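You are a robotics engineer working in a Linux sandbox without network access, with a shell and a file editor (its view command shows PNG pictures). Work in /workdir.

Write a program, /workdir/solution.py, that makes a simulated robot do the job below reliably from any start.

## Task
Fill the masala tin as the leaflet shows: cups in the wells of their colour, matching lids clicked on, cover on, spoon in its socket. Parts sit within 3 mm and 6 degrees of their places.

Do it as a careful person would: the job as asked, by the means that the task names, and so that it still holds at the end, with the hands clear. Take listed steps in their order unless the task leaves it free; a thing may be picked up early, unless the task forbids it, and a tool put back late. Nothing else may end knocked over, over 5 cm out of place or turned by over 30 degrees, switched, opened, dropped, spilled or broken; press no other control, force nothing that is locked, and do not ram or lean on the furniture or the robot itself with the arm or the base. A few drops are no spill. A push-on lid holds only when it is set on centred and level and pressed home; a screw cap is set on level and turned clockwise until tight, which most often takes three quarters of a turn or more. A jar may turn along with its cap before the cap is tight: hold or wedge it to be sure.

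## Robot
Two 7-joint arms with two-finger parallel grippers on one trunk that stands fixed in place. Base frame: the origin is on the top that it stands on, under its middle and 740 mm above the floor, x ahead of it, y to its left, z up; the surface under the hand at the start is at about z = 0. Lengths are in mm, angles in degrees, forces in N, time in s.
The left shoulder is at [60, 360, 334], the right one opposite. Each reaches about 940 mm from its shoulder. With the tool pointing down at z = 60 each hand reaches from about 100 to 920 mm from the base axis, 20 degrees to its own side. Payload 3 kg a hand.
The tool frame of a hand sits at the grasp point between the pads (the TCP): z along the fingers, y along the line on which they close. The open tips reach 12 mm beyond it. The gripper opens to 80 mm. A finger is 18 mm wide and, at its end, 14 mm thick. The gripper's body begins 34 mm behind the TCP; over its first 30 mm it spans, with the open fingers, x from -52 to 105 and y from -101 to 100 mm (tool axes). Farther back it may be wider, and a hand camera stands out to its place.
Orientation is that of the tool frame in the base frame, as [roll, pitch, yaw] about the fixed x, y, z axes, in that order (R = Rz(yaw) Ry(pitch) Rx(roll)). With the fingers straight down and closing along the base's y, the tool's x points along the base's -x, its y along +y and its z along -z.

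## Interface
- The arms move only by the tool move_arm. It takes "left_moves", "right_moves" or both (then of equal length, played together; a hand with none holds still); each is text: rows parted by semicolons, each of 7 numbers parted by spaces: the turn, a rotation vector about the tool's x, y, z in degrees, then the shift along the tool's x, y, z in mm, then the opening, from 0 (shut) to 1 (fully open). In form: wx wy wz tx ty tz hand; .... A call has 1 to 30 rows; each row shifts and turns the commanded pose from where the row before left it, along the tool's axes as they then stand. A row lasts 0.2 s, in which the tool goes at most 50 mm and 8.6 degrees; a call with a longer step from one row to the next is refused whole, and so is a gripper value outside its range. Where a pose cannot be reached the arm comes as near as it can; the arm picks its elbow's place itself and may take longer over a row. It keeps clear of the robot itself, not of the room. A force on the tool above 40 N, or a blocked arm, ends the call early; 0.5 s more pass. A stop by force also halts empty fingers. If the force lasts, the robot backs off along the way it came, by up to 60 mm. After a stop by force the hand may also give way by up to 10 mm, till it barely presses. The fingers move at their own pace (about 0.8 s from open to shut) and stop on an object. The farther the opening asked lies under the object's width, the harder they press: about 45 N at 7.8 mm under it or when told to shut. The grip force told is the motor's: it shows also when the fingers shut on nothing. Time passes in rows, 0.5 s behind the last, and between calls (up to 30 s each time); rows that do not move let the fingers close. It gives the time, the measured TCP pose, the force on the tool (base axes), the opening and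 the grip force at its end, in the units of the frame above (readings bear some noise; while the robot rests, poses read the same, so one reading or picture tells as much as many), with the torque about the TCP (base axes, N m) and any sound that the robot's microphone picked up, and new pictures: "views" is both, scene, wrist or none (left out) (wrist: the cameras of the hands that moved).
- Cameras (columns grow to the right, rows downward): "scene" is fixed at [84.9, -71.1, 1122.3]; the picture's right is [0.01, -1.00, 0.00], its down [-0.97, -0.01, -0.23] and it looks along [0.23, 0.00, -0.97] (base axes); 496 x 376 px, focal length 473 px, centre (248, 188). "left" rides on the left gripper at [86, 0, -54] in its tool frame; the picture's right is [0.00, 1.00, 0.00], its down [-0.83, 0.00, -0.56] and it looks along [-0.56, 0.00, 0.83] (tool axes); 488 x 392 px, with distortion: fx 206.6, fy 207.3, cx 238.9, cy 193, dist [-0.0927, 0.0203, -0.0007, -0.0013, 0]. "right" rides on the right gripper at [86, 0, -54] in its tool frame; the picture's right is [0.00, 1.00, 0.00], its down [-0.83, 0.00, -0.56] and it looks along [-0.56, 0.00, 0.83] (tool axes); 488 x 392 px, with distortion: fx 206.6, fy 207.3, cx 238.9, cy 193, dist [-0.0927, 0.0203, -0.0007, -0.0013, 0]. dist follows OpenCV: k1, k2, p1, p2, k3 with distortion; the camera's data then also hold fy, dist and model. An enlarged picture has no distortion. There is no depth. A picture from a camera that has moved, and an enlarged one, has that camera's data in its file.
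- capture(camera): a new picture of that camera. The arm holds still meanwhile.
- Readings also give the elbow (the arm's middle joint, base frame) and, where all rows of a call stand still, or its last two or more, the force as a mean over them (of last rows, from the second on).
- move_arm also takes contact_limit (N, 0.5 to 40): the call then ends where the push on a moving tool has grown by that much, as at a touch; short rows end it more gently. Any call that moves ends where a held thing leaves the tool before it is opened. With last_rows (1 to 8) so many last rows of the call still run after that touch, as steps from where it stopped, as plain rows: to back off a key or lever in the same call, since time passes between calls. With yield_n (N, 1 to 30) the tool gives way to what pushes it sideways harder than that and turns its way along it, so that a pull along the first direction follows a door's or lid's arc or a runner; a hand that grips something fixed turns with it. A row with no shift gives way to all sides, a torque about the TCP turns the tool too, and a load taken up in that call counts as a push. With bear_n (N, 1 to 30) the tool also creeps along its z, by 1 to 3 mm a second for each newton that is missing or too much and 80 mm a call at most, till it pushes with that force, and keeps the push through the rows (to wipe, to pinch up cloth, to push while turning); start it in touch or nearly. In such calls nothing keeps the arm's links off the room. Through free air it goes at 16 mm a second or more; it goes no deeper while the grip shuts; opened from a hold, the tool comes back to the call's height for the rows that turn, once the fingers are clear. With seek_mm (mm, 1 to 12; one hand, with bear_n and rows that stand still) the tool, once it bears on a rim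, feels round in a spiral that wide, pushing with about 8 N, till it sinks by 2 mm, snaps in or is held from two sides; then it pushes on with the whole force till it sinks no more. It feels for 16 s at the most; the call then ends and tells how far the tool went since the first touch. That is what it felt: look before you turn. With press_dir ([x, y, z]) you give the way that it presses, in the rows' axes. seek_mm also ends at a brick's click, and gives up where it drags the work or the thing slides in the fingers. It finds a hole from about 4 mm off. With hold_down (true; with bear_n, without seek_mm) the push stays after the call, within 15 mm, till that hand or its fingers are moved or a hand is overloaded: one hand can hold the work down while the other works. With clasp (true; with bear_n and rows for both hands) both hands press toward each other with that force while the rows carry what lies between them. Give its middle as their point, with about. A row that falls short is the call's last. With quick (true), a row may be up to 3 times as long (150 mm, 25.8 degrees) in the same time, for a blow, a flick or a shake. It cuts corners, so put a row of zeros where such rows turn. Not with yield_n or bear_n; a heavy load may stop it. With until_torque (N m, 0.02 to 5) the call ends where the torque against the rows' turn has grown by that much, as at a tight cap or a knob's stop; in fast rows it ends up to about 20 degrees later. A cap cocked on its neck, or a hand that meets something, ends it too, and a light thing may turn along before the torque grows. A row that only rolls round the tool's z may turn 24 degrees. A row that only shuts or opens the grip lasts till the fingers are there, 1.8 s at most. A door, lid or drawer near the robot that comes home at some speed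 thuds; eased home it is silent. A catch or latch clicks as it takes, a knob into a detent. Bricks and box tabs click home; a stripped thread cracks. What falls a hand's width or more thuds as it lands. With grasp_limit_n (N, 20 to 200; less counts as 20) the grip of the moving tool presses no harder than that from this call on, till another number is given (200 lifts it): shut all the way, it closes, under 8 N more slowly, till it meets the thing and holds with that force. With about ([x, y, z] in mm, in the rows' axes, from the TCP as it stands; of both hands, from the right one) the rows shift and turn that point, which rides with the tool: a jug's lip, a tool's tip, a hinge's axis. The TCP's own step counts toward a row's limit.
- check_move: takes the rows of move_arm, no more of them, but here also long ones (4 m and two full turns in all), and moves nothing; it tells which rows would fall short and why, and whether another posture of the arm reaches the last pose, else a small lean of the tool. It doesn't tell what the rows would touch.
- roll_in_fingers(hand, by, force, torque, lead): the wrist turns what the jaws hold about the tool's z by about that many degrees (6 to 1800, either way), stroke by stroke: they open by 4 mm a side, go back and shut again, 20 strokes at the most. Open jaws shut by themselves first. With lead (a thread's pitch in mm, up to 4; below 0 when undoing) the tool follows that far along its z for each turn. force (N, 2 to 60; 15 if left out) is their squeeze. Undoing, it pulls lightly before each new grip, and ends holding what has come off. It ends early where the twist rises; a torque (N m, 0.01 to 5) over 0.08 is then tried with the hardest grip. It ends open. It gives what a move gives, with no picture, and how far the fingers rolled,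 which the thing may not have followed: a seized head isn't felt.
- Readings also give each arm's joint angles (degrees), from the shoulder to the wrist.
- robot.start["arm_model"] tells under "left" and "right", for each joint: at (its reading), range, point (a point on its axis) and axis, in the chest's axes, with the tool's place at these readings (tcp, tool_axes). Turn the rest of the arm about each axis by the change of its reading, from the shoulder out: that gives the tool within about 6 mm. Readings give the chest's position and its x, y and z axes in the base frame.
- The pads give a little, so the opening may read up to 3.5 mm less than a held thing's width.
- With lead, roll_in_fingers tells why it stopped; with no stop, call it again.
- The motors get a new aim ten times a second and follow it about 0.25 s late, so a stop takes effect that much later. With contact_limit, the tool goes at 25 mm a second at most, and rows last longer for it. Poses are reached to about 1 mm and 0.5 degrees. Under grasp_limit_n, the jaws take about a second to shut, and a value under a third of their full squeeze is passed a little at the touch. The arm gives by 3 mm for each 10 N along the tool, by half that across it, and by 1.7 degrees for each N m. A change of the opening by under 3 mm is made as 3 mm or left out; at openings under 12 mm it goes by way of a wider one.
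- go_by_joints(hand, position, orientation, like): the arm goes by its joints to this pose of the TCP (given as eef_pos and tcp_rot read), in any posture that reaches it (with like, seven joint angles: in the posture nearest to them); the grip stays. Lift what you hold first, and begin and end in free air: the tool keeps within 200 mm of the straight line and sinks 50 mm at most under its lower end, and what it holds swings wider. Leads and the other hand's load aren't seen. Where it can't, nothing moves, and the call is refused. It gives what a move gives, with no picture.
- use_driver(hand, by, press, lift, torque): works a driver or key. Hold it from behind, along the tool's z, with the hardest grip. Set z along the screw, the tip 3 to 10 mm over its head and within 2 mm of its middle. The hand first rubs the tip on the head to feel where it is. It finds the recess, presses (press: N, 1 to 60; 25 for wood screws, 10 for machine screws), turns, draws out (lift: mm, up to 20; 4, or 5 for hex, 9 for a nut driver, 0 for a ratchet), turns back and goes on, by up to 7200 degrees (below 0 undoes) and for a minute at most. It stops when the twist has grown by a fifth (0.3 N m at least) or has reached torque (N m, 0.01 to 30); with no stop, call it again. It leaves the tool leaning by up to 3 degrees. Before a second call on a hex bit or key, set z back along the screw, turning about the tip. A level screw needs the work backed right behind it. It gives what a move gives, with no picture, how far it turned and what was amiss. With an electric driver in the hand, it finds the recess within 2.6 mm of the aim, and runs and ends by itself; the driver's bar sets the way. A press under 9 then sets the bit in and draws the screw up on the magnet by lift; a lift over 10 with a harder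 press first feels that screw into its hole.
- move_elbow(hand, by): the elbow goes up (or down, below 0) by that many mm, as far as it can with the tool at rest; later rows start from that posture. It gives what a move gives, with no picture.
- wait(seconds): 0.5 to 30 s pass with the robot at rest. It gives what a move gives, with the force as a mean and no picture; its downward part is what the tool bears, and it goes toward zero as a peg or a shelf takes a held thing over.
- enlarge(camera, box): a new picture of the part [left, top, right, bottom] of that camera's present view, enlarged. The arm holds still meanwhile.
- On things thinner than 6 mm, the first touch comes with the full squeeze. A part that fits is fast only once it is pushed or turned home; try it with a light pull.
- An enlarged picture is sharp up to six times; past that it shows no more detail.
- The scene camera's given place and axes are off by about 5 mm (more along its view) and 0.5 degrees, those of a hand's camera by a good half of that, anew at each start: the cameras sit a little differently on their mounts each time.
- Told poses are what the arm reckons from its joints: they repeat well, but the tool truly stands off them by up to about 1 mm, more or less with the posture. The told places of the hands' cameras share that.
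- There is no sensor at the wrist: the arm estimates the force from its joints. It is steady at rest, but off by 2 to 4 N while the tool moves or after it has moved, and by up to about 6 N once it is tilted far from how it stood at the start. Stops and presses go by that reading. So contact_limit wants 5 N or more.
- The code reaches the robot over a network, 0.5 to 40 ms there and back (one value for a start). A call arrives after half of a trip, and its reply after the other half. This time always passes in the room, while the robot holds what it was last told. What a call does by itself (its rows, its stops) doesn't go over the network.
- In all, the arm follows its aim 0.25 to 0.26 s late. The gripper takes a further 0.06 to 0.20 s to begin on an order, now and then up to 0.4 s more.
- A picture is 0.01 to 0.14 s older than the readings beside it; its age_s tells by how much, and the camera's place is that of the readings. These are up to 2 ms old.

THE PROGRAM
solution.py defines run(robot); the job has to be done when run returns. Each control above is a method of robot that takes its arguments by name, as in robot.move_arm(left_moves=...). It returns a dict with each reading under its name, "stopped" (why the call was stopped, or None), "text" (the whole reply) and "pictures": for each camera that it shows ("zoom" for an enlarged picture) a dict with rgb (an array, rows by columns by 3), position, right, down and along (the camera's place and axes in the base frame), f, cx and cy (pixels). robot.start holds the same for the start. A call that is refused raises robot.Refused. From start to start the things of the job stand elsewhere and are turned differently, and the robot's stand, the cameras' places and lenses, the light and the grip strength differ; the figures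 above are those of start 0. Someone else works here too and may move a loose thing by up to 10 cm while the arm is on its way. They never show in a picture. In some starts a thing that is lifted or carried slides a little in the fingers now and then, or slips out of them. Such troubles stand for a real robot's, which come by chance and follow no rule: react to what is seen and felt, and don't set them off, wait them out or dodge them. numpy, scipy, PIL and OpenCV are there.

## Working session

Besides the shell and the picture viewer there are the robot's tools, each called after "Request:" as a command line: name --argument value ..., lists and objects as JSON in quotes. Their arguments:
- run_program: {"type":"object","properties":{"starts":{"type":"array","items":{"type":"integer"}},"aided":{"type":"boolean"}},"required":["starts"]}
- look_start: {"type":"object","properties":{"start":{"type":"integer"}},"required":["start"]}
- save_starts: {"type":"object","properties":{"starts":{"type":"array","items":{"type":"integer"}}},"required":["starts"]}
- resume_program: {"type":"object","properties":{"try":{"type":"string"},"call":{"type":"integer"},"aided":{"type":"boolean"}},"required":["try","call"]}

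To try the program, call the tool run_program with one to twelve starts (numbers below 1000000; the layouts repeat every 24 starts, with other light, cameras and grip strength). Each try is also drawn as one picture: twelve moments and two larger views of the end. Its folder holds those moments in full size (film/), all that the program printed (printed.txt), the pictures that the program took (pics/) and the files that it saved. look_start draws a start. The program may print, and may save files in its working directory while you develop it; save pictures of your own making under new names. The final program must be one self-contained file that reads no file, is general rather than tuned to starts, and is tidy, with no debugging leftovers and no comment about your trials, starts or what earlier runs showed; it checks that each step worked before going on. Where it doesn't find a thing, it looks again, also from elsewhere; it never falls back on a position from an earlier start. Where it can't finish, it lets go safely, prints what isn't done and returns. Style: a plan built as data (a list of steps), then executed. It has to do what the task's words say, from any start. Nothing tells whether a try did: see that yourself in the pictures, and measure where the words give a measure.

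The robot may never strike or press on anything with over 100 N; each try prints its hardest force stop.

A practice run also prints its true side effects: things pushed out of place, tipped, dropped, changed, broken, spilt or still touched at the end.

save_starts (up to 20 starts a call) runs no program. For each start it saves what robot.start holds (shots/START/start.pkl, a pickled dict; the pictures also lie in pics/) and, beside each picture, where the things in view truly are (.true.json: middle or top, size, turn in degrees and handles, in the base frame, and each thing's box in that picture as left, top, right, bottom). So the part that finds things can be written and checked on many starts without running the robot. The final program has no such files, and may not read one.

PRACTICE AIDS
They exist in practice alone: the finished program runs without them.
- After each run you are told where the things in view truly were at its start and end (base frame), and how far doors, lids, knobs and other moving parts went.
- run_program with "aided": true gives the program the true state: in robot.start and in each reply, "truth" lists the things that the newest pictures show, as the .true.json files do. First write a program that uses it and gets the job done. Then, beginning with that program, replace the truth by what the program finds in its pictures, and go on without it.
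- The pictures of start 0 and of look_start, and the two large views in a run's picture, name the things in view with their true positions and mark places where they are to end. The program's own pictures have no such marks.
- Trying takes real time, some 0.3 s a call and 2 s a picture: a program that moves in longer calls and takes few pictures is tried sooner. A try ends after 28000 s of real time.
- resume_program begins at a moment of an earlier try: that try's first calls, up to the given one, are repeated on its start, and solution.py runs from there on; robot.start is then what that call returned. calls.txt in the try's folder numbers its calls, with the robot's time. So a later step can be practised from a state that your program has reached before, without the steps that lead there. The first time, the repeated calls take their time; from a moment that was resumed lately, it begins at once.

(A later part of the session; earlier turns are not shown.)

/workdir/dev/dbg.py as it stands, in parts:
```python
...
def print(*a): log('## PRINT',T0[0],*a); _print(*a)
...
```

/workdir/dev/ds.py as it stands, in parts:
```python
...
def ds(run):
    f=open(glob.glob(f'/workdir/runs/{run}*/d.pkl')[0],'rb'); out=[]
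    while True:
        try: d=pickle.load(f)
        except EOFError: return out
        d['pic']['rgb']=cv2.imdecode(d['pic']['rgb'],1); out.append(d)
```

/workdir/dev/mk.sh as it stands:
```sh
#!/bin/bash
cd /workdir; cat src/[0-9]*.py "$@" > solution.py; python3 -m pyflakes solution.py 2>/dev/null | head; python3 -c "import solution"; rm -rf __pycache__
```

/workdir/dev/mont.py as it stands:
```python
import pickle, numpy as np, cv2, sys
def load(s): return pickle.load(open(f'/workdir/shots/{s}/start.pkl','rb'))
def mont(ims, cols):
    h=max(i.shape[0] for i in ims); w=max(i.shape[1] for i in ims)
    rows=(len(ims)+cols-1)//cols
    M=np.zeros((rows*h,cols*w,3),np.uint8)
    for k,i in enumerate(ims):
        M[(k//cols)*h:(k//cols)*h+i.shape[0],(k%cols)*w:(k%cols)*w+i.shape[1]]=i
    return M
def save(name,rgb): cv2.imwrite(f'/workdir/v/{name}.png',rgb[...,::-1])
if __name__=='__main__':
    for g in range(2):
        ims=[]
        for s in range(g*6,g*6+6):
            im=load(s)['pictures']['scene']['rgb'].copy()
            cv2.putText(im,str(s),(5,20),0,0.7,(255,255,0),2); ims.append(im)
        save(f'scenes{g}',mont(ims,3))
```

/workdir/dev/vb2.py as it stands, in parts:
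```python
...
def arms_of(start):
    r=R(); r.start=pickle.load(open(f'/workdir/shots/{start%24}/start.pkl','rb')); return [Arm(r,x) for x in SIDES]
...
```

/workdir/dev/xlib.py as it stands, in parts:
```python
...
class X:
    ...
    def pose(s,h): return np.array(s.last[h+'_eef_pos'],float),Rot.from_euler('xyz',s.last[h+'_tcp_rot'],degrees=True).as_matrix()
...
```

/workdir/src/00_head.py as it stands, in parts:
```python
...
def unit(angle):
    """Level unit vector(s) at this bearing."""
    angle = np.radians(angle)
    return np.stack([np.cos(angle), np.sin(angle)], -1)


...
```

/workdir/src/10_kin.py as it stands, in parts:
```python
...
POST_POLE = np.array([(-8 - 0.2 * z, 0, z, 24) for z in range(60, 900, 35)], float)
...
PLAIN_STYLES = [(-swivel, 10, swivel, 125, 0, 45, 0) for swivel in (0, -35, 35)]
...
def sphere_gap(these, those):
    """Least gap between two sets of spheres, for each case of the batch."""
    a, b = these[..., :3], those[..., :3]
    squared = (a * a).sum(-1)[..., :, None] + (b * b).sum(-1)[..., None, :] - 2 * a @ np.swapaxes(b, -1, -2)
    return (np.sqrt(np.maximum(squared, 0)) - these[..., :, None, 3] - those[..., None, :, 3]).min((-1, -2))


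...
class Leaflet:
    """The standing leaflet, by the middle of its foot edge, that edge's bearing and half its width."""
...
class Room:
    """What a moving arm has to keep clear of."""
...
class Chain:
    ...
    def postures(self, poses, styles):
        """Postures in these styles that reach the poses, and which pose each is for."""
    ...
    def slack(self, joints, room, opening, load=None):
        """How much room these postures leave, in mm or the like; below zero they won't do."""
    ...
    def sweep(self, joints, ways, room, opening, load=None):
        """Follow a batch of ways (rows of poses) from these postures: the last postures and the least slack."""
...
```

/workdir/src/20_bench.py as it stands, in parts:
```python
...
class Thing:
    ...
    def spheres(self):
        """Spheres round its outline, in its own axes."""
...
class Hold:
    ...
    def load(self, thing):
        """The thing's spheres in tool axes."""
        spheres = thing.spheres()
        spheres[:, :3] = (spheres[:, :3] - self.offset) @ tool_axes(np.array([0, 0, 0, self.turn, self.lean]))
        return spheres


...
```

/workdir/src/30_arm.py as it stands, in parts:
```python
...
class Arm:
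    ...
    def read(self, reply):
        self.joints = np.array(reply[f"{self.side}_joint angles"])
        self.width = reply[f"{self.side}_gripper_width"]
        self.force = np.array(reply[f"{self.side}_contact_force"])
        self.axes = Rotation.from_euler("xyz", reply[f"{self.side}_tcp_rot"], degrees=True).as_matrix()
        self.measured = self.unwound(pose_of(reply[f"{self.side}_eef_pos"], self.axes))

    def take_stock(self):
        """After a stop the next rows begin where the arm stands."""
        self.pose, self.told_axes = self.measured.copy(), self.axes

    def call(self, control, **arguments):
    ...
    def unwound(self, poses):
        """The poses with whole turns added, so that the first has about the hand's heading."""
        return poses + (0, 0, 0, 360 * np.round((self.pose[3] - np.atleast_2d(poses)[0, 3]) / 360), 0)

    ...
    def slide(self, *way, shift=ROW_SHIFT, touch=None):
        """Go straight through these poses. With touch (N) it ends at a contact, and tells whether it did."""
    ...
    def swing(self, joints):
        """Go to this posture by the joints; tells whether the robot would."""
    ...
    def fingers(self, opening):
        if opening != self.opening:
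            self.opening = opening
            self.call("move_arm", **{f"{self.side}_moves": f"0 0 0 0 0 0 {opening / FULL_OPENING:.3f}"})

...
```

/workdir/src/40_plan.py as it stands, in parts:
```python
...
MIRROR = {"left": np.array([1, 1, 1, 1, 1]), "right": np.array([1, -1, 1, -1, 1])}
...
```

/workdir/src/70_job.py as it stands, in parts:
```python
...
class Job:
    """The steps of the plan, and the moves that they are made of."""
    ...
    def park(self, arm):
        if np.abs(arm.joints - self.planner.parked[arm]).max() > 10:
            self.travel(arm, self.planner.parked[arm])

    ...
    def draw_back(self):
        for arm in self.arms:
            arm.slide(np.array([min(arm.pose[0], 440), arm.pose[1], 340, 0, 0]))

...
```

```bash
cd /workdir; sed -n 532,540p runs/020_start24/log.txt | cut -c1-260; echo; sed -n 364,371p runs/020_start25/log.txt | cut -c1-260; echo;  sed -n 455,462p runs/020_start25/log.txt | cut -c1-260; echo; sed -n 212,219p runs/020_start31/log.txt | cut -c1-420; echo; grep -h -A3 "'bear_n': 28" runs/020_start30/log.txt | cut -c1-200 | head -50
```

```text
    in hand [0.56, 0.56] [0.8,0.3,0.3,0.0,0.2] err [ 1.3 -0.1  1. ] tilt 0
    confirm tin True 0.63 0.00 by [1.1,0.6,0.0,0.4] err [ 1.8 -0.1  0. ] tilt 0
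      r move 573.50 [276.8,-103.4,80.8,105.7,0.0] F [1.0,0.4,0.6] w 13.30  
      r move 574.20 [277.0,-103.4,73.6,105.7,-0.1] F [0.7,-1.3,-0.1] w 13.30  
      r move 576.10 [277.3,-102.9,64.5,105.7,-0.1] F [-0.8,-1.8,1.0] w 13.30 {'contact_limit': 8.0} ["stopped in row 6 (right hand): the force on the tool changed by as much as was asked; the commanded pose now lies on the row's line, as far along as the tool 
      r move 578.60 [277.2,-102.8,62.6,105.7,-0.1] F [-6.6,-6.2,29.7] w 13.30 {'bear_n': 28} ['heard: snap']
      r move 579.70 [277.0,-102.9,62.6,105.7,-0.1] F [-0.4,1.4,-0.7] w 13.30  ['stops so far: 1, the hardest at 65 N', 'stopped in row 1 (right hand): the force on the tool passed its limit at 65 N (the readings are from after the stop); the commanded pose is 
#  lower True dz 0.10 dxy [0.0,0.4] snap True
      r move 581.10 [277.0,-102.9,62.6,105.7,-0.1] F [0.1,0.7,-0.5] w 22.40  ['stops so far: 1, the hardest at 65 N']

    confirm tin True 0.77 0.00 by [-0.5,0.6,0.0,0.1] err [1.3 0.6 0. ] tilt 0
      r move 446.10 [269.9,18.7,82.8,225.0,0.2] F [1.5,1.4,1.6] w 13.40  
      r move 446.80 [270.1,19.0,75.1,224.9,0.2] F [1.0,0.5,0.9] w 13.40  
      r move 448.60 [270.2,18.7,65.0,225.0,0.2] F [1.1,0.9,2.8] w 13.40 {'contact_limit': 8.0} ["stopped in row 6 (right hand): the force on the tool changed by as much as was asked; the commanded pose now lies on the row's line, as far along as the tool got"]
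      r move 451.10 [270.3,18.7,62.5,225.0,0.3] F [-0.2,-6.2,27.9] w 13.30 {'bear_n': 28} ['heard: snap']
      r move 451.90 [270.3,18.9,62.5,224.9,0.2] F [0.6,0.3,2.0] w 13.30  ['stops so far: 1, the hardest at 74 N', 'stopped in row 1 (right hand): the force on the tool passed its limit at 74 N (the readings are from after the stop); the commanded pose is now t
#  lower True dz -1.30 dxy [0.4,0.3] snap True
      r move 453.30 [270.4,19.0,62.6,224.9,0.3] F [1.4,1.5,1.0] w 22.20  ['stops so far: 1, the hardest at 74 N']

    confirm tin True 0.73 0.00 by [0.6,0.9,0.0,0.0] err [0.7 0.6 0. ] tilt 0
      l move 552.60 [305.8,78.4,81.8,224.9,-0.1] F [-1.9,1.1,-1.5] w 13.50  ['stops so far: 2, the hardest at 74 N']
      l move 553.30 [305.6,78.0,73.7,224.9,-0.1] F [-2.0,0.4,-0.3] w 13.50  ['stops so far: 2, the hardest at 74 N']
      l move 555.00 [306.2,78.0,65.2,224.9,-0.1] F [0.2,1.6,-0.5] w 13.50 {'contact_limit': 8.0} ['stops so far: 2, the hardest at 74 N', "stopped in row 6 (left hand): the force on the tool changed by as much as was asked; the commanded pose now lies on the r
      l move 557.50 [305.9,77.4,62.7,224.9,-0.2] F [-7.6,8.6,30.9] w 13.30 {'bear_n': 28} ['heard: snap', 'stops so far: 2, the hardest at 74 N']
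      l move 558.40 [305.8,77.6,62.8,224.9,-0.1] F [-1.3,0.9,-0.1] w 13.30  ['stops so far: 3, the hardest at 78 N', 'stopped in row 1 (left hand): the force on the tool passed its limit at 78 N (the readings are from after the stop); the commanded pose is now
#  lower True dz -0.17 dxy [-0.4,0.3] snap True
      l move 559.30 [305.9,77.6,62.8,224.9,-0.1] F [-1.1,1.3,-1.1] w 22.20  ['stops so far: 3, the hardest at 78 N']

    in hand [0.77, 0.59] [-1.3,-0.4,1.4,0.0,0.4] err [ 0.  -0.6  1.1] tilt 0
    confirm tin True 0.76 0.00 by [-1.7,0.1,0.0,0.1] err [-0.6  0.5  0. ] tilt 0
      r move 280.90 [326.7,-122.0,59.0,528.3,0.0] F [0.8,0.3,0.4] w 48.60  
      r move 281.70 [326.8,-121.7,50.8,528.3,-0.1] F [0.9,-0.3,0.2] w 48.60  
      r move 283.20 [326.9,-122.1,44.9,528.3,0.0] F [0.0,-0.4,-1.3] w 48.60 {'contact_limit': 8.0} ["stopped in row 5 (right hand): the force on the tool changed by as much as was asked; the commanded pose now lies on the row's line, as far along as the tool got"]
      r move 290.30 [326.6,-121.3,36.3,528.5,-0.1] F [0.0,0.0,1.0] w 48.60 {'bear_n': 12, 'seek_mm': 5} ['the right tool went since the first touch: [0.5, 0.2, 0.0]', 'stops so far: 1, the hardest at 40 N', 'stopped in row 2 (right hand): the force on the tool passed its limit at 40 N (the readings are from after the stop); the commanded pose is now the measured one']
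#  lower True dz 1.12 dxy [1.5,1.2] snap False
      r move 292.00 [326.6,-121.3,36.3,528.5,-0.1] F [0.5,-0.2,0.6] w 58.60  ['stops so far: 1, the hardest at 40 N']

      r move 395.90 [332.2,-125.5,62.5,47.7,-0.1] F [-5.5,-5.2,27.4] w 13.30 {'bear_n': 28} ['heard: snap']
      r move 396.70 [331.9,-125.4,62.6,47.7,-0.2] F [-2.1,-3.7,10.3] w 13.30  
      r move 397.40 [331.9,-125.4,62.8,47.7,-0.2] F [-0.3,-1.9,0.9] w 13.30  
#  lower True dz -0.42 dxy [1.2,0.5] snap True
--
      r move 440.60 [401.4,-123.5,62.7,107.3,-0.0] F [-8.0,-2.7,26.9] w 13.30 {'bear_n': 28} ['heard: snap']
      r move 441.50 [401.1,-123.6,62.7,107.3,0.1] F [-0.2,-0.1,1.3] w 13.30  ['stops so far: 1, the hardest at 41 N', 'stopped in row 1 (right hand): the force on the tool passed its limit at 41 N (th
#  lower True dz -0.91 dxy [0.1,-0.3] snap True
      r move 442.90 [401.1,-123.7,62.7,107.3,0.1] F [-0.3,-0.7,0.5] w 22.30  ['stops so far: 1, the hardest at 41 N']
--
      l move 489.00 [431.8,-58.3,62.6,288.1,-0.0] F [-7.6,6.6,26.2] w 13.30 {'bear_n': 28} ['heard: snap', 'stops so far: 1, the hardest at 41 N']
      l move 489.70 [431.8,-58.2,62.6,288.1,0.3] F [-4.4,3.7,16.1] w 13.30  ['stops so far: 1, the hardest at 41 N']
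      l move 490.50 [431.8,-58.2,62.6,288.1,0.3] F [-1.7,0.2,8.6] w 13.30  ['stops so far: 1, the hardest at 41 N']
      l move 491.20 [431.8,-58.2,62.6,288.1,0.3] F [-0.8,-0.8,6.0] w 13.30  ['stops so far: 1, the hardest at 41 N']
--
      l move 544.90 [363.2,-64.3,62.7,288.1,-0.6] F [-5.4,8.5,27.7] w 13.30 {'bear_n': 28} ['heard: snap', 'stops so far: 1, the hardest at 41 N']
      l move 545.70 [363.1,-64.3,62.8,288.1,-0.4] F [-2.6,5.9,17.1] w 13.30  ['stops so far: 1, the hardest at 41 N']
      l move 546.40 [363.1,-63.9,62.8,288.1,-0.4] F [-0.2,1.9,6.6] w 13.00  ['stops so far: 1, the hardest at 41 N']
      l move 547.10 [363.1,-64.0,62.8,288.2,-0.3] F [0.3,2.7,4.5] w 13.30  ['stops so far: 1, the hardest at 41 N']
--
      r move 574.20 [394.8,-3.7,62.4,122.7,-0.4] F [-8.3,-9.6,27.4] w 13.30 {'bear_n': 28} ['heard: snap', 'stops so far: 1, the hardest at 41 N']
      r move 575.00 [395.2,-3.0,62.7,122.7,-0.4] F [-0.7,-3.4,14.5] w 13.30  ['stops so far: 1, the hardest at 41 N']
      r move 575.70 [395.2,-3.0,62.7,122.7,-0.4] F [0.6,-2.1,7.7] w 13.30  ['stops so far: 1, the hardest at 41 N']
      r move 576.50 [395.2,-3.0,62.8,122.7,-0.4] F [1.3,-1.6,5.0] w 13.30  ['stops so far: 1, the hardest at 41 N']
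--
      l move 604.50 [326.3,-4.8,62.7,243.2,0.0] F [-3.3,9.0,27.7] w 13.30 {'bear_n': 28} ['heard: snap', 'stops so far: 1, the hardest at 41 N']
      l move 605.30 [326.3,-4.8,62.7,243.2,0.0] F [-0.6,2.2,0.7] w 13.30  ['stops so far: 2, the hardest at 62 N', 'stopped in row 1 (left hand): the force on the tool passed its limit at 62 N (the re
#  lower True dz -0.78 dxy [0.0,0.2] snap True
      l move 606.80 [326.4,-4.9,62.8,243.2,0.0] F [0.4,0.8,-0.4] w 22.30  ['stops so far: 2, the hardest at 62 N']
--
      l move 630.00 [293.9,-64.5,64.6,287.7,-0.2] F [-0.4,0.1,1.9] w 13.60 {'bear_n': 28, 'seek_mm': 5} ['the left tool went since the first touch: [1.2, -0.9, -4.5]', 'heard: snap', 'stops so far: 2,
#  lower True dz -0.03 dxy [1.1,-0.6] snap True
      l move 630.90 [293.8,-64.4,64.4,287.7,-0.2] F [-0.3,0.2,-0.8] w 23.50  ['stops so far: 2, the hardest at 62 N']
      l move 631.80 [293.8,-64.5,104.1,287.7,-0.1] F [-0.5,0.3,-1.2] w 23.50  ['stops so far: 2, the hardest at 62 N']
```

```bash
cd /workdir; n=$(grep -n REFUSED runs/020_start32/log.txt | head -1 | cut -d: -f1); sed -n "$((n-6)),$((n+14))p" runs/020_start32/log.txt | cut -c1-330; echo; grep -n go_by runs/020_start32/calls.txt | tail -4 | cut -c1-400; for s in 24 25 30 31; do grep -B2 -A3 REFUSED runs/020_start$s/log.txt | cut -c1-140; echo; done
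```

```text
    confirm tin True 0.69 0.00 by [0.2,0.7,0.0,-0.0] err [1.  0.8 0. ] tilt 0
#   is_home mustard cup True 0.72 [-0.7,0.0] err [2.  0.6 0. ] tilt 0
# STEP fennel lid onto its cup 286.90
#  take fennel lid left [255.6,-409.7,0.0,0.0,0.0] lean 0.00 turn 0.00 h 225 merit 22.45 to [316.3,-249.3,64.0,224.8,0.0]
      l move 288.60 [280.5,-189.3,106.3,359.2,-1.1] F [0.2,-0.5,1.5] w 36.20  
      l go_b 290.40 [379.9,-40.2,299.8,359.9,-0.1] F [0.6,-1.0,0.1] w 36.20  
##  REFUSED go_by_joints the left arm refused: it found no way there; nothing moved [255.56631682582332, -409.65981229142255, 104.00000000000003]
      l move 296.10 [275.5,-348.4,134.6,247.2,0.4] F [1.2,0.4,-0.2] w 36.20  ['left hand out of reach, approached as far as the arm can: row 16 (row 16: the arm would meet the other arm; short by 23.0 mm and 7.0 degrees)']
## PRINT 296.10 fennel lid onto its cup: the left arm was held up: out of reach
#  take fennel lid left [255.6,-409.7,0.0,0.0,0.0] lean 0.00 turn 0.00 h 195 merit 22.60 to [316.3,-249.3,64.0,194.8,0.0]
##  REFUSED go_by_joints the left arm refused: it found no way there; nothing moved [255.56631682582366, -409.65981229142267, 103.9999999999998]
      l move 298.50 [271.0,-363.6,126.6,234.0,-0.0] F [0.3,-0.4,1.1] w 36.20  ['left hand out of reach, approached as far as the arm can: row 3 (row 3: the arm would meet the other arm; short by 9.0 mm and 7.0 degrees)']
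## PRINT 298.50 fennel lid onto its cup: the left arm was held up: out of reach
#  take fennel lid left [255.6,-409.7,0.0,0.0,0.0] lean 0.00 turn 0.00 h 165 merit 22.14 to [316.3,-249.3,64.0,164.8,0.0]
      l go_b 303.20 [400.0,249.6,300.3,300.2,-0.1] F [0.4,-0.2,0.8] w 36.20  
##  REFUSED go_by_joints the left arm refused: it found no way there; nothing moved [255.5663168258235, -409.65981229142255, 104.00000000000023]
      l move 308.50 [272.3,-321.1,129.9,183.1,-0.2] F [0.4,-0.1,0.3] w 36.20  ['left hand out of reach, approached as far as the arm can: row 18 (row 18: the arm would meet the other arm; short by 23.0 mm and 5.0 degrees)']
## PRINT 308.50 fennel lid onto its cup: the left arm was held up: out of reach
#  take fennel lid left [255.6,-409.7,0.0,0.0,0.0] lean 0.00 turn 0.00 h 285 merit 22.02 to [316.3,-249.3,64.0,284.8,0.0]
##  REFUSED go_by_joints the left arm refused: it found no way there; nothing moved [255.56631682582344, -409.6598122914225, 103.99999999999994]
      l move 312.80 [280.3,-383.7,158.8,255.5,0.0] F [0.4,0.7,0.8] w 36.20  ['left hand out of reach, approached as far as the arm can: row 11 (row 11: the arm would meet the other arm; short by 16.0 mm and 7.0 degrees)']

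179:179 266.6 s go_by_joints
181:181 269.7 s go_by_joints
199:199 290.4 s go_by_joints
202:202 303.2 s go_by_joints
#  take fennel lid left [101.6,-237.8,0.0,0.0,0.0] lean -30 turn 0 h 225 merit 16.97 to [444.2,92.2,25.5,225.0,-30.0]
      l move 298.00 [276.6,-102.5,103.8,361.5,-0.4] F [-1.1,-0.2,-0.5] w 36.00  
##  REFUSED go_by_joints the left arm refused: it found no way there; nothing moved [132.7129565000476, -206.66593744648515, 104.00000000000
      l move 303.40 [132.9,-207.1,103.2,225.2,-30.0] F [1.7,-0.3,0.8] w 36.00  
      pic 59
      pic 60

#  take fennel lid left [20.5,-194.6,0.0,0.0,0.0] lean -15 turn 0 h 255 merit 46.88 to [442.1,-21.9,24.8,225.0,-15.0]
      l move 402.70 [235.9,77.7,103.9,359.4,-0.7] F [-1.9,-1.4,-1.9] w 36.10  
##  REFUSED go_by_joints the left arm refused: it found no way there; nothing moved [26.363650214558277, -172.72310406914778, 104.0000000000
      l move 409.00 [28.6,-173.0,103.3,255.2,-14.8] F [-1.8,1.0,-1.3] w 36.10  
      pic 65
      pic 66
--
#  take cumin lid left [237.4,-291.7,0.0,0.0,0.0] lean 0 turn 0 h 165 merit 40.70 to [200.0,-54.0,24.0,180.0,0.0]
      l move 625.80 [339.6,136.3,102.9,285.4,0.7] F [-1.4,-0.2,-1.7] w 35.90  ['stops so far: 3, the hardest at 78 N']
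##  REFUSED go_by_joints the left arm refused: it found no way there; nothing moved [237.3969993131875, -291.6539259898768, 103.999999999999
      l move 631.60 [236.5,-291.4,102.8,164.7,-0.3] F [-2.4,1.9,-0.5] w 35.90  ['stops so far: 3, the hardest at 78 N']
      pic 94
      pic 95

#  take masala lid left [199.5,-284.3,0.0,0.0,0.0] lean -15 turn 0 h 240 merit 46.63 to [442.1,130.1,24.8,225.0,-15.0]
      l move 504.40 [430.8,-57.1,101.5,288.1,0.6] F [-0.2,-0.5,-1.3] w 36.20  ['stops so far: 1, the hardest at 41 N']
##  REFUSED go_by_joints the left arm refused: it found no way there; nothing moved [210.86768401698117, -264.6448569882728, 104.00000000000
      l move 507.50 [210.3,-264.4,101.8,240.0,-15.0] F [-1.0,-0.4,-1.1] w 36.20  ['stops so far: 1, the hardest at 41 N']
      pic 86
      pic 87

#  take masala lid left [257.3,-290.4,0.0,0.0,0.0] lean 0.00 turn 0.00 h 210 merit 39.92 to [263.3,-90.4,64.0,213.1,0.0]
      l move 483.40 [266.2,-158.2,102.9,288.2,-0.5] F [0.3,-0.4,-1.9] w 36.50  ['stops so far: 1, the hardest at 40 N']
##  REFUSED go_by_joints the left arm refused: it found no way there; nothing moved [257.2530631024501, -290.3624572571535, 104.000000000000
      l move 486.80 [256.9,-290.0,102.5,209.9,0.0] F [0.7,-1.4,1.6] w 36.50  ['stops so far: 1, the hardest at 40 N']
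      pic 72
      pic 73
```

View /workdir/runs/020_start32/film.png

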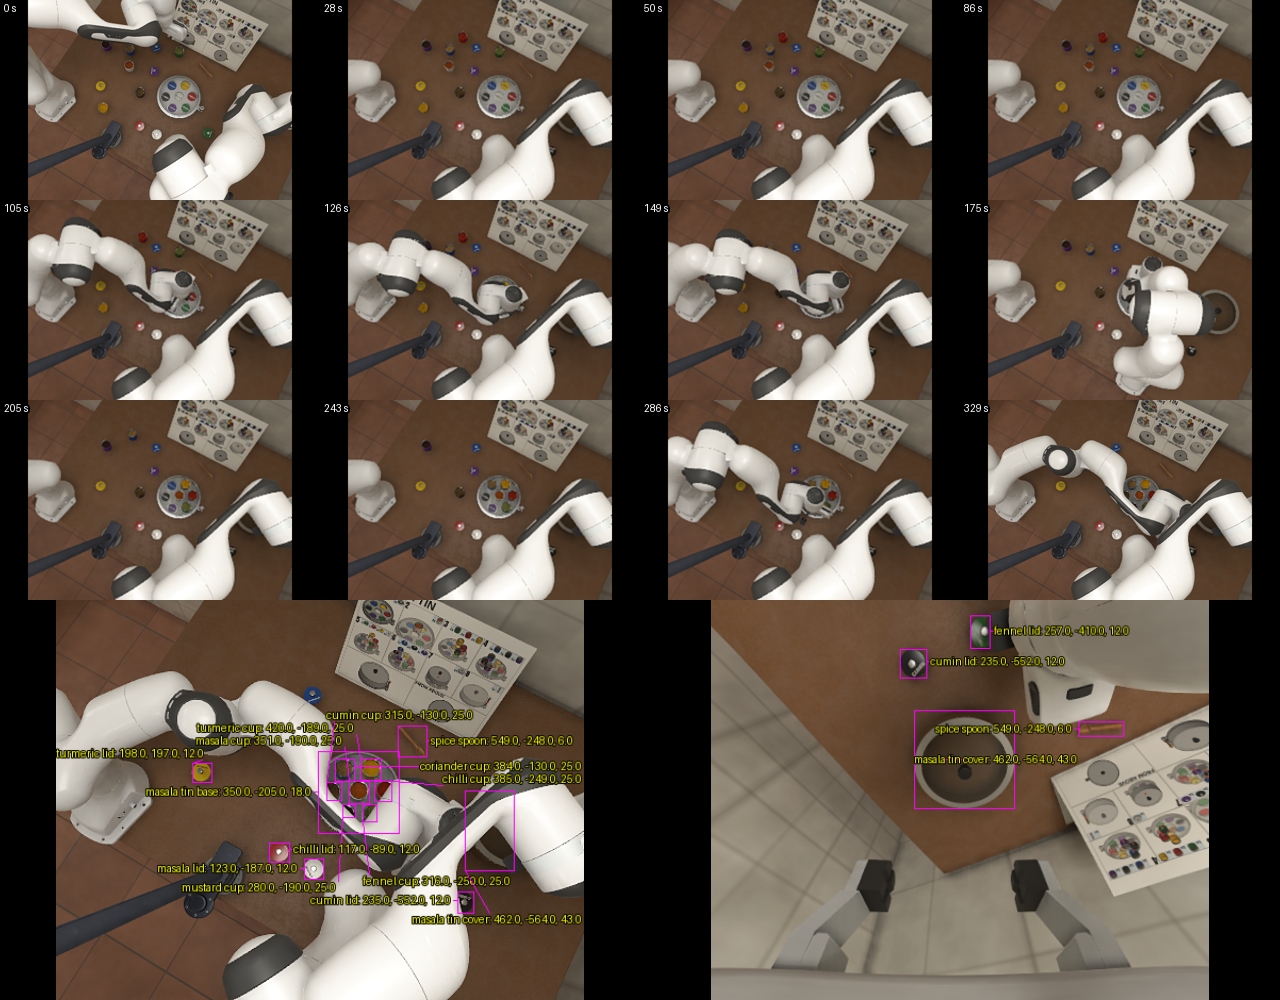

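```bash
cd /workdir/dev; cat ds.py; cat > q1.py <<'EOF'
exec(open('vb2.py').read())
def gaps(arms,jl,jr,w=36):
    out={}
    S=[]
    for a,j,o in zip(arms,(jl,jr),(w,80)):
        l,h=a.chain.spheres(np.array(j)[None],o); names=np.array([f'{p}{k}' for p,k in zip(a.chain.part,a.chain.link)])
        S.append({**{n:l[0][names==n] for n in set(names)},'hand':h[0]})
    for a,x in S[0].items():
        for b,y in S[1].items(): out[a,b]=round(float(sphere_gap(x,y)))
    return sorted(out.items(),key=lambda kv:kv[1])[:6]
for run,pic in (('020_start24',59),('020_start25',65),('020_start25',94),('020_start30',86),('020_start31',72)):
    D=ds(run); arms=arms_of(int(run[-2:])); d=D[pic]
    print(run,d['pose'],d['joints'][0],gaps(arms,*d['joints']))
print(d['joints'][1])
arms=arms_of(32)
for p in ([275.5,-348.4,134.6,247.2,0],[271.0,-363.6,126.6,234.0,0],[272.3,-321.1,129.9,183.1,0],[280.3,-383.7,158.8,255.5,0],[255.6,-409.7,104,225,0]):
    j,_=arms[0].chain.postures(np.array([p]),PLAIN_STYLES[:1]); print(p,j[0],gaps(arms,j[0],d['joints'][1]))
EOF
python3 q1.py
```

```text
import pickle,cv2,numpy as np,glob
from mont import mont,save
def ds(run):
    f=open(glob.glob(f'/workdir/runs/{run}*/d.pkl')[0],'rb'); out=[]
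    while True:
        try: d=pickle.load(f)
        except EOFError: return out
        d['pic']['rgb']=cv2.imdecode(d['pic']['rgb'],1); out.append(d)
020_start24 [ 132.9 -207.1  103.2  225.2  -30. ] [ 41.   29.3  40.4 131.   35.9  12.1 -94.3] [(('hand', np.str_('base-1')), 71), ((np.str_('wrist5'), np.str_('base0')), 96), (('hand', np.str_('base0')), 104), ((np.str_('wrist5'), np.str_('base-1')), 122), ((np.str_('wrist4'), np.str_('base0')), 188), ((np.str_('wrist5'), np.str_('upper2')), 194)]
020_start25 [  28.6 -173.   103.3  255.2  -14.8] [ 43.5  27.3  42.3 135.7 -51.8  15.1  24.9] [(('hand', np.str_('base-1')), 77), ((np.str_('wrist5'), np.str_('base0')), 81), (('hand', np.str_('base0')), 97), ((np.str_('wrist4'), np.str_('base0')), 105), ((np.str_('wrist5'), np.str_('base-1')), 106), ((np.str_('wrist5'), np.str_('upper2')), 121)]
020_start25 [ 236.5 -291.4  102.8  164.7   -0.3] [ 38.5  49.5  43.4  95.  -40.7  52.8 -97.6] [((np.str_('wrist5'), np.str_('base0')), 38), (('hand', np.str_('base-1')), 62), ((np.str_('wrist5'), np.str_('base-1')), 73), (('hand', np.str_('base0')), 88), ((np.str_('wrist5'), np.str_('upper2')), 132), ((np.str_('wrist4'), np.str_('base0')), 132)]
020_start30 [ 210.3 -264.4  101.8  240.   -15. ] [ 53.4  33.8  22.1 114.6  -1.7  23.8 -47.5] [((np.str_('wrist5'), np.str_('base0')), 64), (('hand', np.str_('base-1')), 66), (('hand', np.str_('base0')), 85), ((np.str_('wrist5'), np.str_('base-1')), 94), ((np.str_('wrist4'), np.str_('base0')), 158), ((np.str_('wrist5'), np.str_('upper2')), 167)]
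020_start31 [ 256.9 -290.   102.5  209.9    0. ] [ 46.7  44.6  31.   95.  -28.6  48.8 -60.5] [((np.str_('wrist5'), np.str_('base0')), 58), (('hand', np.str_('base-1')), 76), ((np.str_('wrist5'), np.str_('base-1')), 91), (('hand', np.str_('base0')), 101), ((np.str_('wrist4'), np.str_('base0')), 144), ((np.str_('wrist5'), np.str_('upper2')), 152)]
[-29.  -43.5  -0.6 143.1  -0.4  80.4   0.7]
[275.5, -348.4, 134.6, 247.2, 0] [ 73.1  47.1   0.   77.   -0.   55.9 -39.7] [((np.str_('wrist5'), np.str_('base0')), 45), (('hand', np.str_('base0')), 55), (('hand', np.str_('base-1')), 56), ((np.str_('wrist5'), 'hand'), 90), ((np.str_('wrist5'), np.str_('base-1')), 98), ((np.str_('wrist4'), np.str_('base0')), 120)]
[271.0, -363.6, 126.6, 234.0, 0] [ 73.7  50.8   0.   71.5  -0.   57.6 -52.3] [((np.str_('wrist5'), np.str_('base0')), 38), (('hand', np.str_('base-1')), 60), (('hand', np.str_('base0')), 63), ((np.str_('wrist5'), 'hand'), 83), ((np.str_('wrist5'), np.str_('base-1')), 89), ((np.str_('wrist4'), np.str_('base0')), 113)]
[272.3, -321.1, 129.9, 183.1, 0] [  72.7   42.3    0.    86.3   -0.    51.4 -104.2] [((np.str_('wrist5'), np.str_('base0')), 51), (('hand', np.str_('base-1')), 88), ((np.str_('wrist5'), np.str_('base-1')), 98), ((np.str_('wrist5'), 'hand'), 115), (('hand', np.str_('base0')), 117), ((np.str_('wrist4'), np.str_('base0')), 125)]
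[280.3, -383.7, 158.8, 255.5, 0] [ 73.5  54.1   0.   60.8  -0.   65.1 -31. ] [((np.str_('wrist5'), np.str_('base0')), 48), ((np.str_('wrist5'), 'hand'), 48), (('hand', np.str_('base-1')), 50), (('hand', np.str_('base0')), 55), ((np.str_('wrist5'), np.str_('base-1')), 103), ((np.str_('wrist4'), np.str_('base0')), 120)]
[255.6, -409.7, 104, 225, 0] [ 75.7  65.2   0.   48.7  -0.   66.  -59.3] [((np.str_('wrist5'), np.str_('base0')), 25), (('hand', np.str_('base-1')), 43), ((np.str_('wrist5'), np.str_('base-1')), 58), ((np.str_('wrist5'), 'hand'), 72), (('hand', np.str_('base0')), 78), ((np.str_('wrist4'), np.str_('base0')), 97)]
```

```bash
cd /workdir/dev; cat > x2.py <<'EOF'

import pickle
def run(robot):
    job=Job(robot); job.draw_back(); L,R=job.arms; P=job.planner
    job.bench.leaflet=Leaflet(np.array([600.,-200.]),90.,400.)
    job.park(R); L.fingers(36); out=[]; rng=np.random.default_rng(1)
    while len(out)<45:
        b=rng.uniform(-15,85); h=rng.uniform(130,330); p=rng.choice([0,0,-15,-30]); z=rng.uniform(115,150)
        A=np.r_[R.chain.base+340*unit(b),z,h,p]; B=np.r_[R.chain.base+110*unit(b),z,h,p]
        J,_=L.chain.postures(A[None],[PLAIN_STYLES[rng.integers(3)]])
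        if not len(J) or L.chain.slack(J,P.room(L),36)[0]<10: continue
        room=replace(P.room(L),margin=-200)
        if L.chain.sweep(J[0],np.array([[A,(A+2*B)/3]]),room,36)[1][0]<0: continue
        route=P.route(L,J[0])
        if route is None or not all(L.swing(q) for q in route): out.append(None); continue
        A=L.pose.copy(); B=L.unwound(B)
        rows,_=L.rows([B],12,7)
        r=L.call('move_arm',left_moves=';'.join(rows)); L.take_stock()
        out.append((L.joints,R.joints,L.measured,[l for l in r['text'].split('\n') if 'reach' in l or 'stop' in l]))
        pickle.dump(out,open('o.pkl','wb'))
        L.slide(A)
EOF
./mk.sh dev/x2.py
```

```text
(no output)
```

Request:
run_program --starts '[32]'

```text
start 32: the program ran to its end; ended at 431 s after 153 calls; force stops 0; side effects: none; picture: runs/021_start32/film.png
truly, at the start (base frame, mm): masala tin base middle [350.0, -204.0, 18.0], turned -90.0 degrees; masala cup middle [364.0, 117.0, 21.0], turned 0.0 degrees; turmeric cup middle [105.0, 115.0, 21.0], turned -7.0 degrees; chilli cup middle [542.0, 140.0, 21.0], turned 61.0 degrees; fennel cup middle [565.0, -74.0, 21.0], turned 135.0 degrees; mustard cup middle [403.0, 285.0, 21.0], turned 32.0 degrees; cumin cup middle [267.0, -5.0, 21.0], turned 130.0 degrees; coriander cup middle [445.0, 162.0, 21.0], turned -176.0 degrees; masala tin cover middle [462.0, -564.0, 43.0], turned 69.0 degrees; spice spoon middle [549.0, -248.0, 6.0], turned 175.0 degrees; masala lid middle [123.0, -187.0, 12.0], turned -120.0 degrees; turmeric lid middle [198.0, 197.0, 12.0], turned 106.0 degrees; chilli lid middle [117.0, -89.0, 12.0], turned 19.0 degrees; fennel lid middle [257.0, -410.0, 12.0], turned 9.0 degrees;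 mustard lid middle [409.0, -9.0, 12.0], turned -157.0 degrees; cumin lid middle [235.0, -552.0, 12.0], turned 104.0 degrees
truly, at the end (base frame, mm): masala tin base middle [350.0, -204.0, 18.0], turned -90.0 degrees; masala cup middle [364.0, 117.0, 21.0], turned 0.0 degrees; turmeric cup middle [105.0, 115.0, 21.0], turned -7.0 degrees; chilli cup middle [542.0, 140.0, 21.0], turned 61.0 degrees; fennel cup middle [565.0, -74.0, 21.0], turned 135.0 degrees; mustard cup middle [403.0, 285.0, 21.0], turned 32.0 degrees; coriander cup middle [445.0, 162.0, 21.0], turned -176.0 degrees; masala tin cover middle [462.0, -564.0, 43.0], turned 69.0 degrees; spice spoon middle [549.0, -248.0, 6.0], turned 175.0 degrees; masala lid middle [123.0, -187.0, 12.0], turned -120.0 degrees; turmeric lid middle [198.0, 197.0, 12.0], turned 106.0 degrees; chilli lid middle [117.0, -89.0, 12.0], turned 19.0 degrees; fennel lid middle [257.0, -410.0, 12.0], turned 9.0 degrees; mustard lid middle [409.0, -9.0, 12.0], turned -157.0 degrees; cumin lid middle [235.0, -552.0, 12.0], turned 104.0 degrees; coriander lid middle [531.0, 49.0, 12.0], turned -40.0 degrees
```

```bash
cd /workdir/dev; cat > q2.py <<'EOF'
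exec(open('q1.py').read().split("for run,pic")[0])
arms=arms_of(32)
O=pickle.load(open('/workdir/runs/021_start32/o.pkl','rb'))
for o in O:
    if o is None: print(None); continue
    jl,jr,p,t=o
    print(p.round(),jl.round()[2],' '.join(f'{a}/{b}:{g}' for (a,b),g in gaps(arms,jl,jr)[:4]),'MEET' if 'meet the other' in ' '.join(t) else ' '.join(t)[60:150])
EOF
python3 q2.py
```

```text
[ 205. -255.  149.  -40.   -0.] 36.0 hand/base0:6 hand/base-1:10 wrist5/base0:16 wrist5/base-1:64 MEET
[ 232. -310.  130. -145.    0.] 71.0 wrist5/base0:30 hand/base-1:53 hand/base0:55 wrist5/base-1:61 MEET
[ 187. -251.  134. -224.  -30.] 64.0 hand/base-1:4 hand/base0:44 wrist5/base0:54 wrist5/base-1:68 MEET
[ 230. -304.  130.  -72.   -0.] 67.0 hand/base-1:7 hand/base0:24 wrist5/base0:28 wrist5/base-1:62 MEET
[ 159. -190.  149. -174.    0.] -15.0 hand/base0:20 wrist5/base0:25 hand/base-1:45 wrist5/base-1:81 MEET
[  90. -168.  125.  -85.    0.] 19.0 wrist5/base0:27 hand/base-1:67 wrist5/upper2:74 wrist5/base-1:75 MEET
[ 274. -355.  119.  -36.   -0.] 66.0 hand/base-1:61 wrist5/base0:77 wrist5/hand:94 wrist5/base-1:95 MEET
[ 188. -220.  147.  -74.   -0.] -7.0 hand/base0:12 wrist5/base0:21 hand/base-1:37 wrist5/base-1:74 MEET
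[ 184. -218.  124.  -59.    0.] -10.0 wrist5/base0:19 hand/base0:21 hand/base-1:23 wrist5/base-1:71 MEET
[ 113. -221.  140. -128.  -15.] -18.0 wrist5/base0:25 hand/base-1:38 hand/base0:56 wrist5/base-1:66 MEET
[ 274. -360.  142.  -66.   -0.] 80.0 hand/base-1:51 hand/base0:70 wrist5/hand:75 wrist5/base0:78 MEET
[ 261. -345.  118.  -70.   -0.] 79.0 hand/base-1:32 wrist5/base0:63 hand/base0:65 wrist5/base-1:84 MEET
[ 133. -174.  137. -174.   -0.] 21.0 hand/base0:21 wrist5/base0:29 hand/base-1:41 wrist5/base-1:83 MEET
[  99. -217.  115. -145.  -15.] -24.0 wrist5/base0:21 hand/base-1:35 hand/base0:48 wrist5/base-1:59 MEET
[ 159. -233.  146.  -46.  -30.] 7.0 hand/base-1:1 hand/base0:21 wrist5/base0:31 wrist5/base-1:67 MEET
[ 149. -248.  123. -181.  -15.] 48.0 wrist5/base0:15 hand/base-1:16 hand/base0:41 wrist5/base-1:50 MEET
[ 140. -162.  121. -217.  -30.] 36.0 hand/base-1:33 hand/base0:40 wrist5/base0:47 wrist5/base-1:89 MEET
[ 204. -300.  121. -167.   -0.] 85.0 wrist5/base0:4 hand/base-1:30 wrist5/base-1:39 hand/base0:68 MEET
[ 213. -291.  130. -229.  -15.] 84.0 hand/base-1:10 hand/base0:44 wrist5/base0:47 wrist5/base-1:64 MEET
[ 222. -374.  140. -103.  -30.] 34.0 hand/base-1:3 hand/base0:29 wrist5/base0:47 wrist5/base-1:68 MEET
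[ 147. -253.  136. -144.  -30.] 38.0 hand/base-1:44 wrist5/base0:56 hand/base0:60 wrist5/base-1:89 MEET
[ 118. -229.  123. -162.  -30.] 37.0 hand/base-1:33 wrist5/base0:53 hand/base0:66 wrist5/base-1:80 w 18 (row 18: the arm would meet the robot's body; short by 10.0 mm and 0.0 degrees)
[  78. -166.  117. -181.   -0.] 40.0 hand/base-1:20 hand/base0:28 wrist5/base0:30 wrist5/upper2:72 MEET
[ 247. -325.  119.  -77.    0.] 70.0 hand/base-1:17 hand/base0:44 wrist5/base0:47 wrist5/base-1:73 MEET
[ 213. -295.  131. -146.    0.] 71.0 wrist5/base0:12 hand/base-1:38 wrist5/base-1:48 hand/base0:49 MEET
[ 184. -241.  128.  -62.  -15.] 18.0 hand/base-1:14 hand/base0:21 wrist5/base0:22 wrist5/base-1:67 MEET
[ 205. -276.  122. -157.    0.] 48.0 wrist5/base0:7 hand/base-1:40 wrist5/base-1:49 hand/base0:71 MEET
[ 188. -329.  134. -167.  -15.] 82.0 hand/base-1:19 wrist5/base0:36 wrist5/base-1:50 hand/base0:62 MEET
[  85. -167.  141.  -75.    0.] 39.0 wrist5/base0:28 hand/base-1:69 hand/base0:70 wrist5/upper2:72 MEET
[ 180. -241.  133.  -46.  -30.] -11.0 hand/base-1:3 hand/base0:25 wrist5/base0:32 wrist5/base-1:67 MEET
[ 180. -274.  143.  -73.  -30.] -12.0 hand/base-1:4 hand/base0:23 wrist5/base0:29 wrist5/base-1:64 MEET
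[ 201. -252.  128. -200.   -0.] 30.0 wrist5/base0:12 hand/base-1:24 hand/base0:33 wrist5/base-1:59 MEET
[ 237. -313.  141.  -61.  -30.] -17.0 hand/base-1:6 wrist5/base0:18 hand/base0:18 wrist5/base-1:61 MEET
[ 192. -352.  145. -151.  -30.] 57.0 hand/base-1:37 hand/base0:65 wrist5/base0:66 wrist5/base-1:81 w 19 (row 19: the arm would meet the robot's body; short by 12.0 mm and 0.0 degrees)
[ 213. -292.  139.  -35.    0.] 70.0 wrist5/base0:12 hand/base-1:15 hand/base0:30 wrist5/base-1:51 MEET
[ 201. -252.  147. -168.    0.] 38.0 wrist5/base0:13 hand/base-1:53 hand/base0:57 wrist5/base-1:62 MEET
[ 261. -342.  127.  -32.  -15.] 59.0 wrist5/base0:11 hand/base-1:42 wrist5/base-1:57 hand/base0:71 MEET
[ 191. -208.  133. -154.    0.] -21.0 wrist5/base0:30 hand/base0:72 hand/base-1:75 wrist5/base-1:83 MEET
[ 135. -232.  148. -142.  -15.] 5.0 wrist5/base0:21 hand/base-1:39 hand/base0:48 wrist5/base-1:66 MEET
[ 129. -173.  137. -109.    0.] 10.0 wrist5/base0:28 hand/base-1:70 wrist5/base-1:82 hand/base0:83 MEET
[ 226. -295.  131.  -78.   -0.] 61.0 hand/base-1:8 hand/base0:17 wrist5/base0:25 wrist5/base-1:61 MEET
[ 182. -310.  122. -135.  -30.] 43.0 hand/base-1:36 wrist5/base0:62 hand/base0:73 wrist5/base-1:80 w 19 (row 19: the arm would meet the robot's body; short by 9.0 mm and 0.0 degrees)
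[ 156. -275.  135. -152.  -15.] 46.0 wrist5/base0:15 hand/base-1:18 wrist5/base-1:47 hand/base0:53 MEET
[ 123. -172.  125.  -84.   -0.] -24.0 wrist5/base0:28 hand/base0:71 hand/base-1:74 wrist5/base-1:81 MEET
[ 138. -204.  149. -180.  -15.] 5.0 hand/base0:20 hand/base-1:28 wrist5/base0:32 wrist5/base-1:78 MEET
```

```bash
cd /workdir/dev; cat > q3.py <<'EOF'
exec(open('q1.py').read().split("for run,pic")[0])
arms=arms_of(32); L,R=arms
P=np.array([(*(R.chain.base+r*unit(b)),z,h,p) for r in (170,220,280,340) for b in range(-45,120,15) for z in (30,110) for h in range(0,360,45) for p in (0,-15,-30,15)],float)
J,w=L.chain.postures(P,PLAIN_STYLES)
base=R.chain.spheres(R.joints[None],80)[0][0][R.chain.part=='base']
room=Room(np.vstack([POST_POLE,base[:-3]]),np.zeros((0,5)),Leaflet(np.array([600.,-200.]),90.,200.))
ok=L.chain.slack(J,room,36)>0; J,w=J[ok],w[ok]; print(len(J))
a,h=L.chain.spheres(J,36); S=np.concatenate([a,h],1)
for park in [(340,520,430,30,0),(340,520,600,30,0),(300,560,650,40,0),(250,600,650,50,0),(200,620,600,60,0),(200,640,700,60,0),(330,480,700,20,0),(330,360,720,0,0),(250,620,520,50,0),(100,660,550,90,0)]:
    j,_=R.chain.postures((np.array(park)*MIRROR['right'])[None].astype(float),PLAIN_STYLES)
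    if not len(j): print(park,None); continue
    l,g=R.chain.spheres(j[:1],80); l,g=l[0],g[0]
    G={n:sphere_gap(S,x) for n,x in (('sh',l[R.chain.part=='base'][-3:]),('up',l[R.chain.part=='upper']),('el',l[R.chain.part=='elbow']),('wr',l[R.chain.part=='wrist']),('hand',g))}
    A=np.vstack([l,g])
    print(park,j[0].round(),{n:int(np.percentile(v,1)) for n,v in G.items()},'sh<32: %.2f'%(G['sh']<32).mean(),'ymin',int((A[:,1]-A[:,3]).min()),'xmin',int((A[:,0]-A[:,3]).min()),'zmax',int((A[:,2]+A[:,3]).max()),'pole',int(sphere_gap(A,POST_POLE)))
EOF
python3 q3.py; grep -h '#  wells' ../runs/020*/log.txt | grep -o 'Leaflet.*' | cut -c1-80
```

```text
3576
(340, 520, 430, 30, 0) [-30. -44.   0. 143.   0.  80.   0.] {'sh': -9, 'up': 39, 'el': 151, 'wr': 164, 'hand': 77} sh<32: 0.11 ymin -612 xmin -165 zmax 748 pole 163
(340, 520, 600, 30, 0) [-30. -36.  -0. 113.   0. 103.   0.] {'sh': -9, 'up': 47, 'el': 162, 'wr': 306, 'hand': 203} sh<32: 0.11 ymin -612 xmin -132 zmax 905 pole 193
(300, 560, 650, 40, 0) [-40. -33.  -0. 103.   0. 111.   0.] {'sh': -7, 'up': 40, 'el': 153, 'wr': 338, 'hand': 266} sh<32: 0.12 ymin -644 xmin -116 zmax 955 pole 194
(250, 600, 650, 50, 0) [-52. -34.  -0. 103.   0. 111.  -2.] {'sh': -10, 'up': 30, 'el': 136, 'wr': 347, 'hand': 284} sh<32: 0.12 ymin -674 xmin -111 zmax 955 pole 177
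(200, 620, 600, 60, 0) [-62. -40.  -0. 115.   0. 105.  -2.] {'sh': -11, 'up': 16, 'el': 103, 'wr': 321, 'hand': 263} sh<32: 0.11 ymin -683 xmin -115 zmax 905 pole 149
(200, 640, 700, 60, 0) [-63. -28.  -0.  89.   0. 118.  -3.] {'sh': -12, 'up': 32, 'el': 154, 'wr': 388, 'hand': 354} sh<32: 0.11 ymin -703 xmin -97 zmax 1005 pole 198
(330, 480, 700, 20, 0) [-24. -30.  -0.  91.   0. 119.  -4.] {'sh': -9, 'up': 54, 'el': 178, 'wr': 340, 'hand': 284} sh<32: 0.11 ymin -578 xmin -118 zmax 1005 pole 221
(330, 360, 720, 0, 0) [  0. -31.  -0.  88.   0. 123.   0.] {'sh': -3, 'up': 72, 'el': 204, 'wr': 322, 'hand': 295} sh<32: 0.08 ymin -486 xmin -133 zmax 1025 pole 237
(250, 620, 520, 50, 0) [-54. -41.  -0. 128.   0.  93.  -4.] {'sh': -10, 'up': 22, 'el': 110, 'wr': 275, 'hand': 201} sh<32: 0.12 ymin -694 xmin -130 zmax 826 pole 151
(100, 660, 550, 90, 0) [-82. -43.  -0. 125.   0.  98.   8.] {'sh': -10, 'up': 1, 'el': 81, 'wr': 300, 'hand': 275} sh<32: 0.09 ymin -718 xmin -97 zmax 855 pole 153
Leaflet(foot=array([620., -92.]), along=np.float64(85.5), half=218.0)
Leaflet(foot=array([570.,  66.]), along=np.float64(90.0), half=218.0)
Leaflet(foot=array([624.,  66.]), along=np.float64(90.0), half=218.0)
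Leaflet(foot=array([ 582., -156.]), along=np.float64(90.0), half=218.0)
Leaflet(foot=array([ 608., -172.]), along=np.float64(91.5), half=218.0)
Leaflet(foot=array([614., -48.]), along=np.float64(90.0), half=218.0)
Leaflet(foot=array([ 624., -180.]), along=np.float64(90.0), half=218.0)
```

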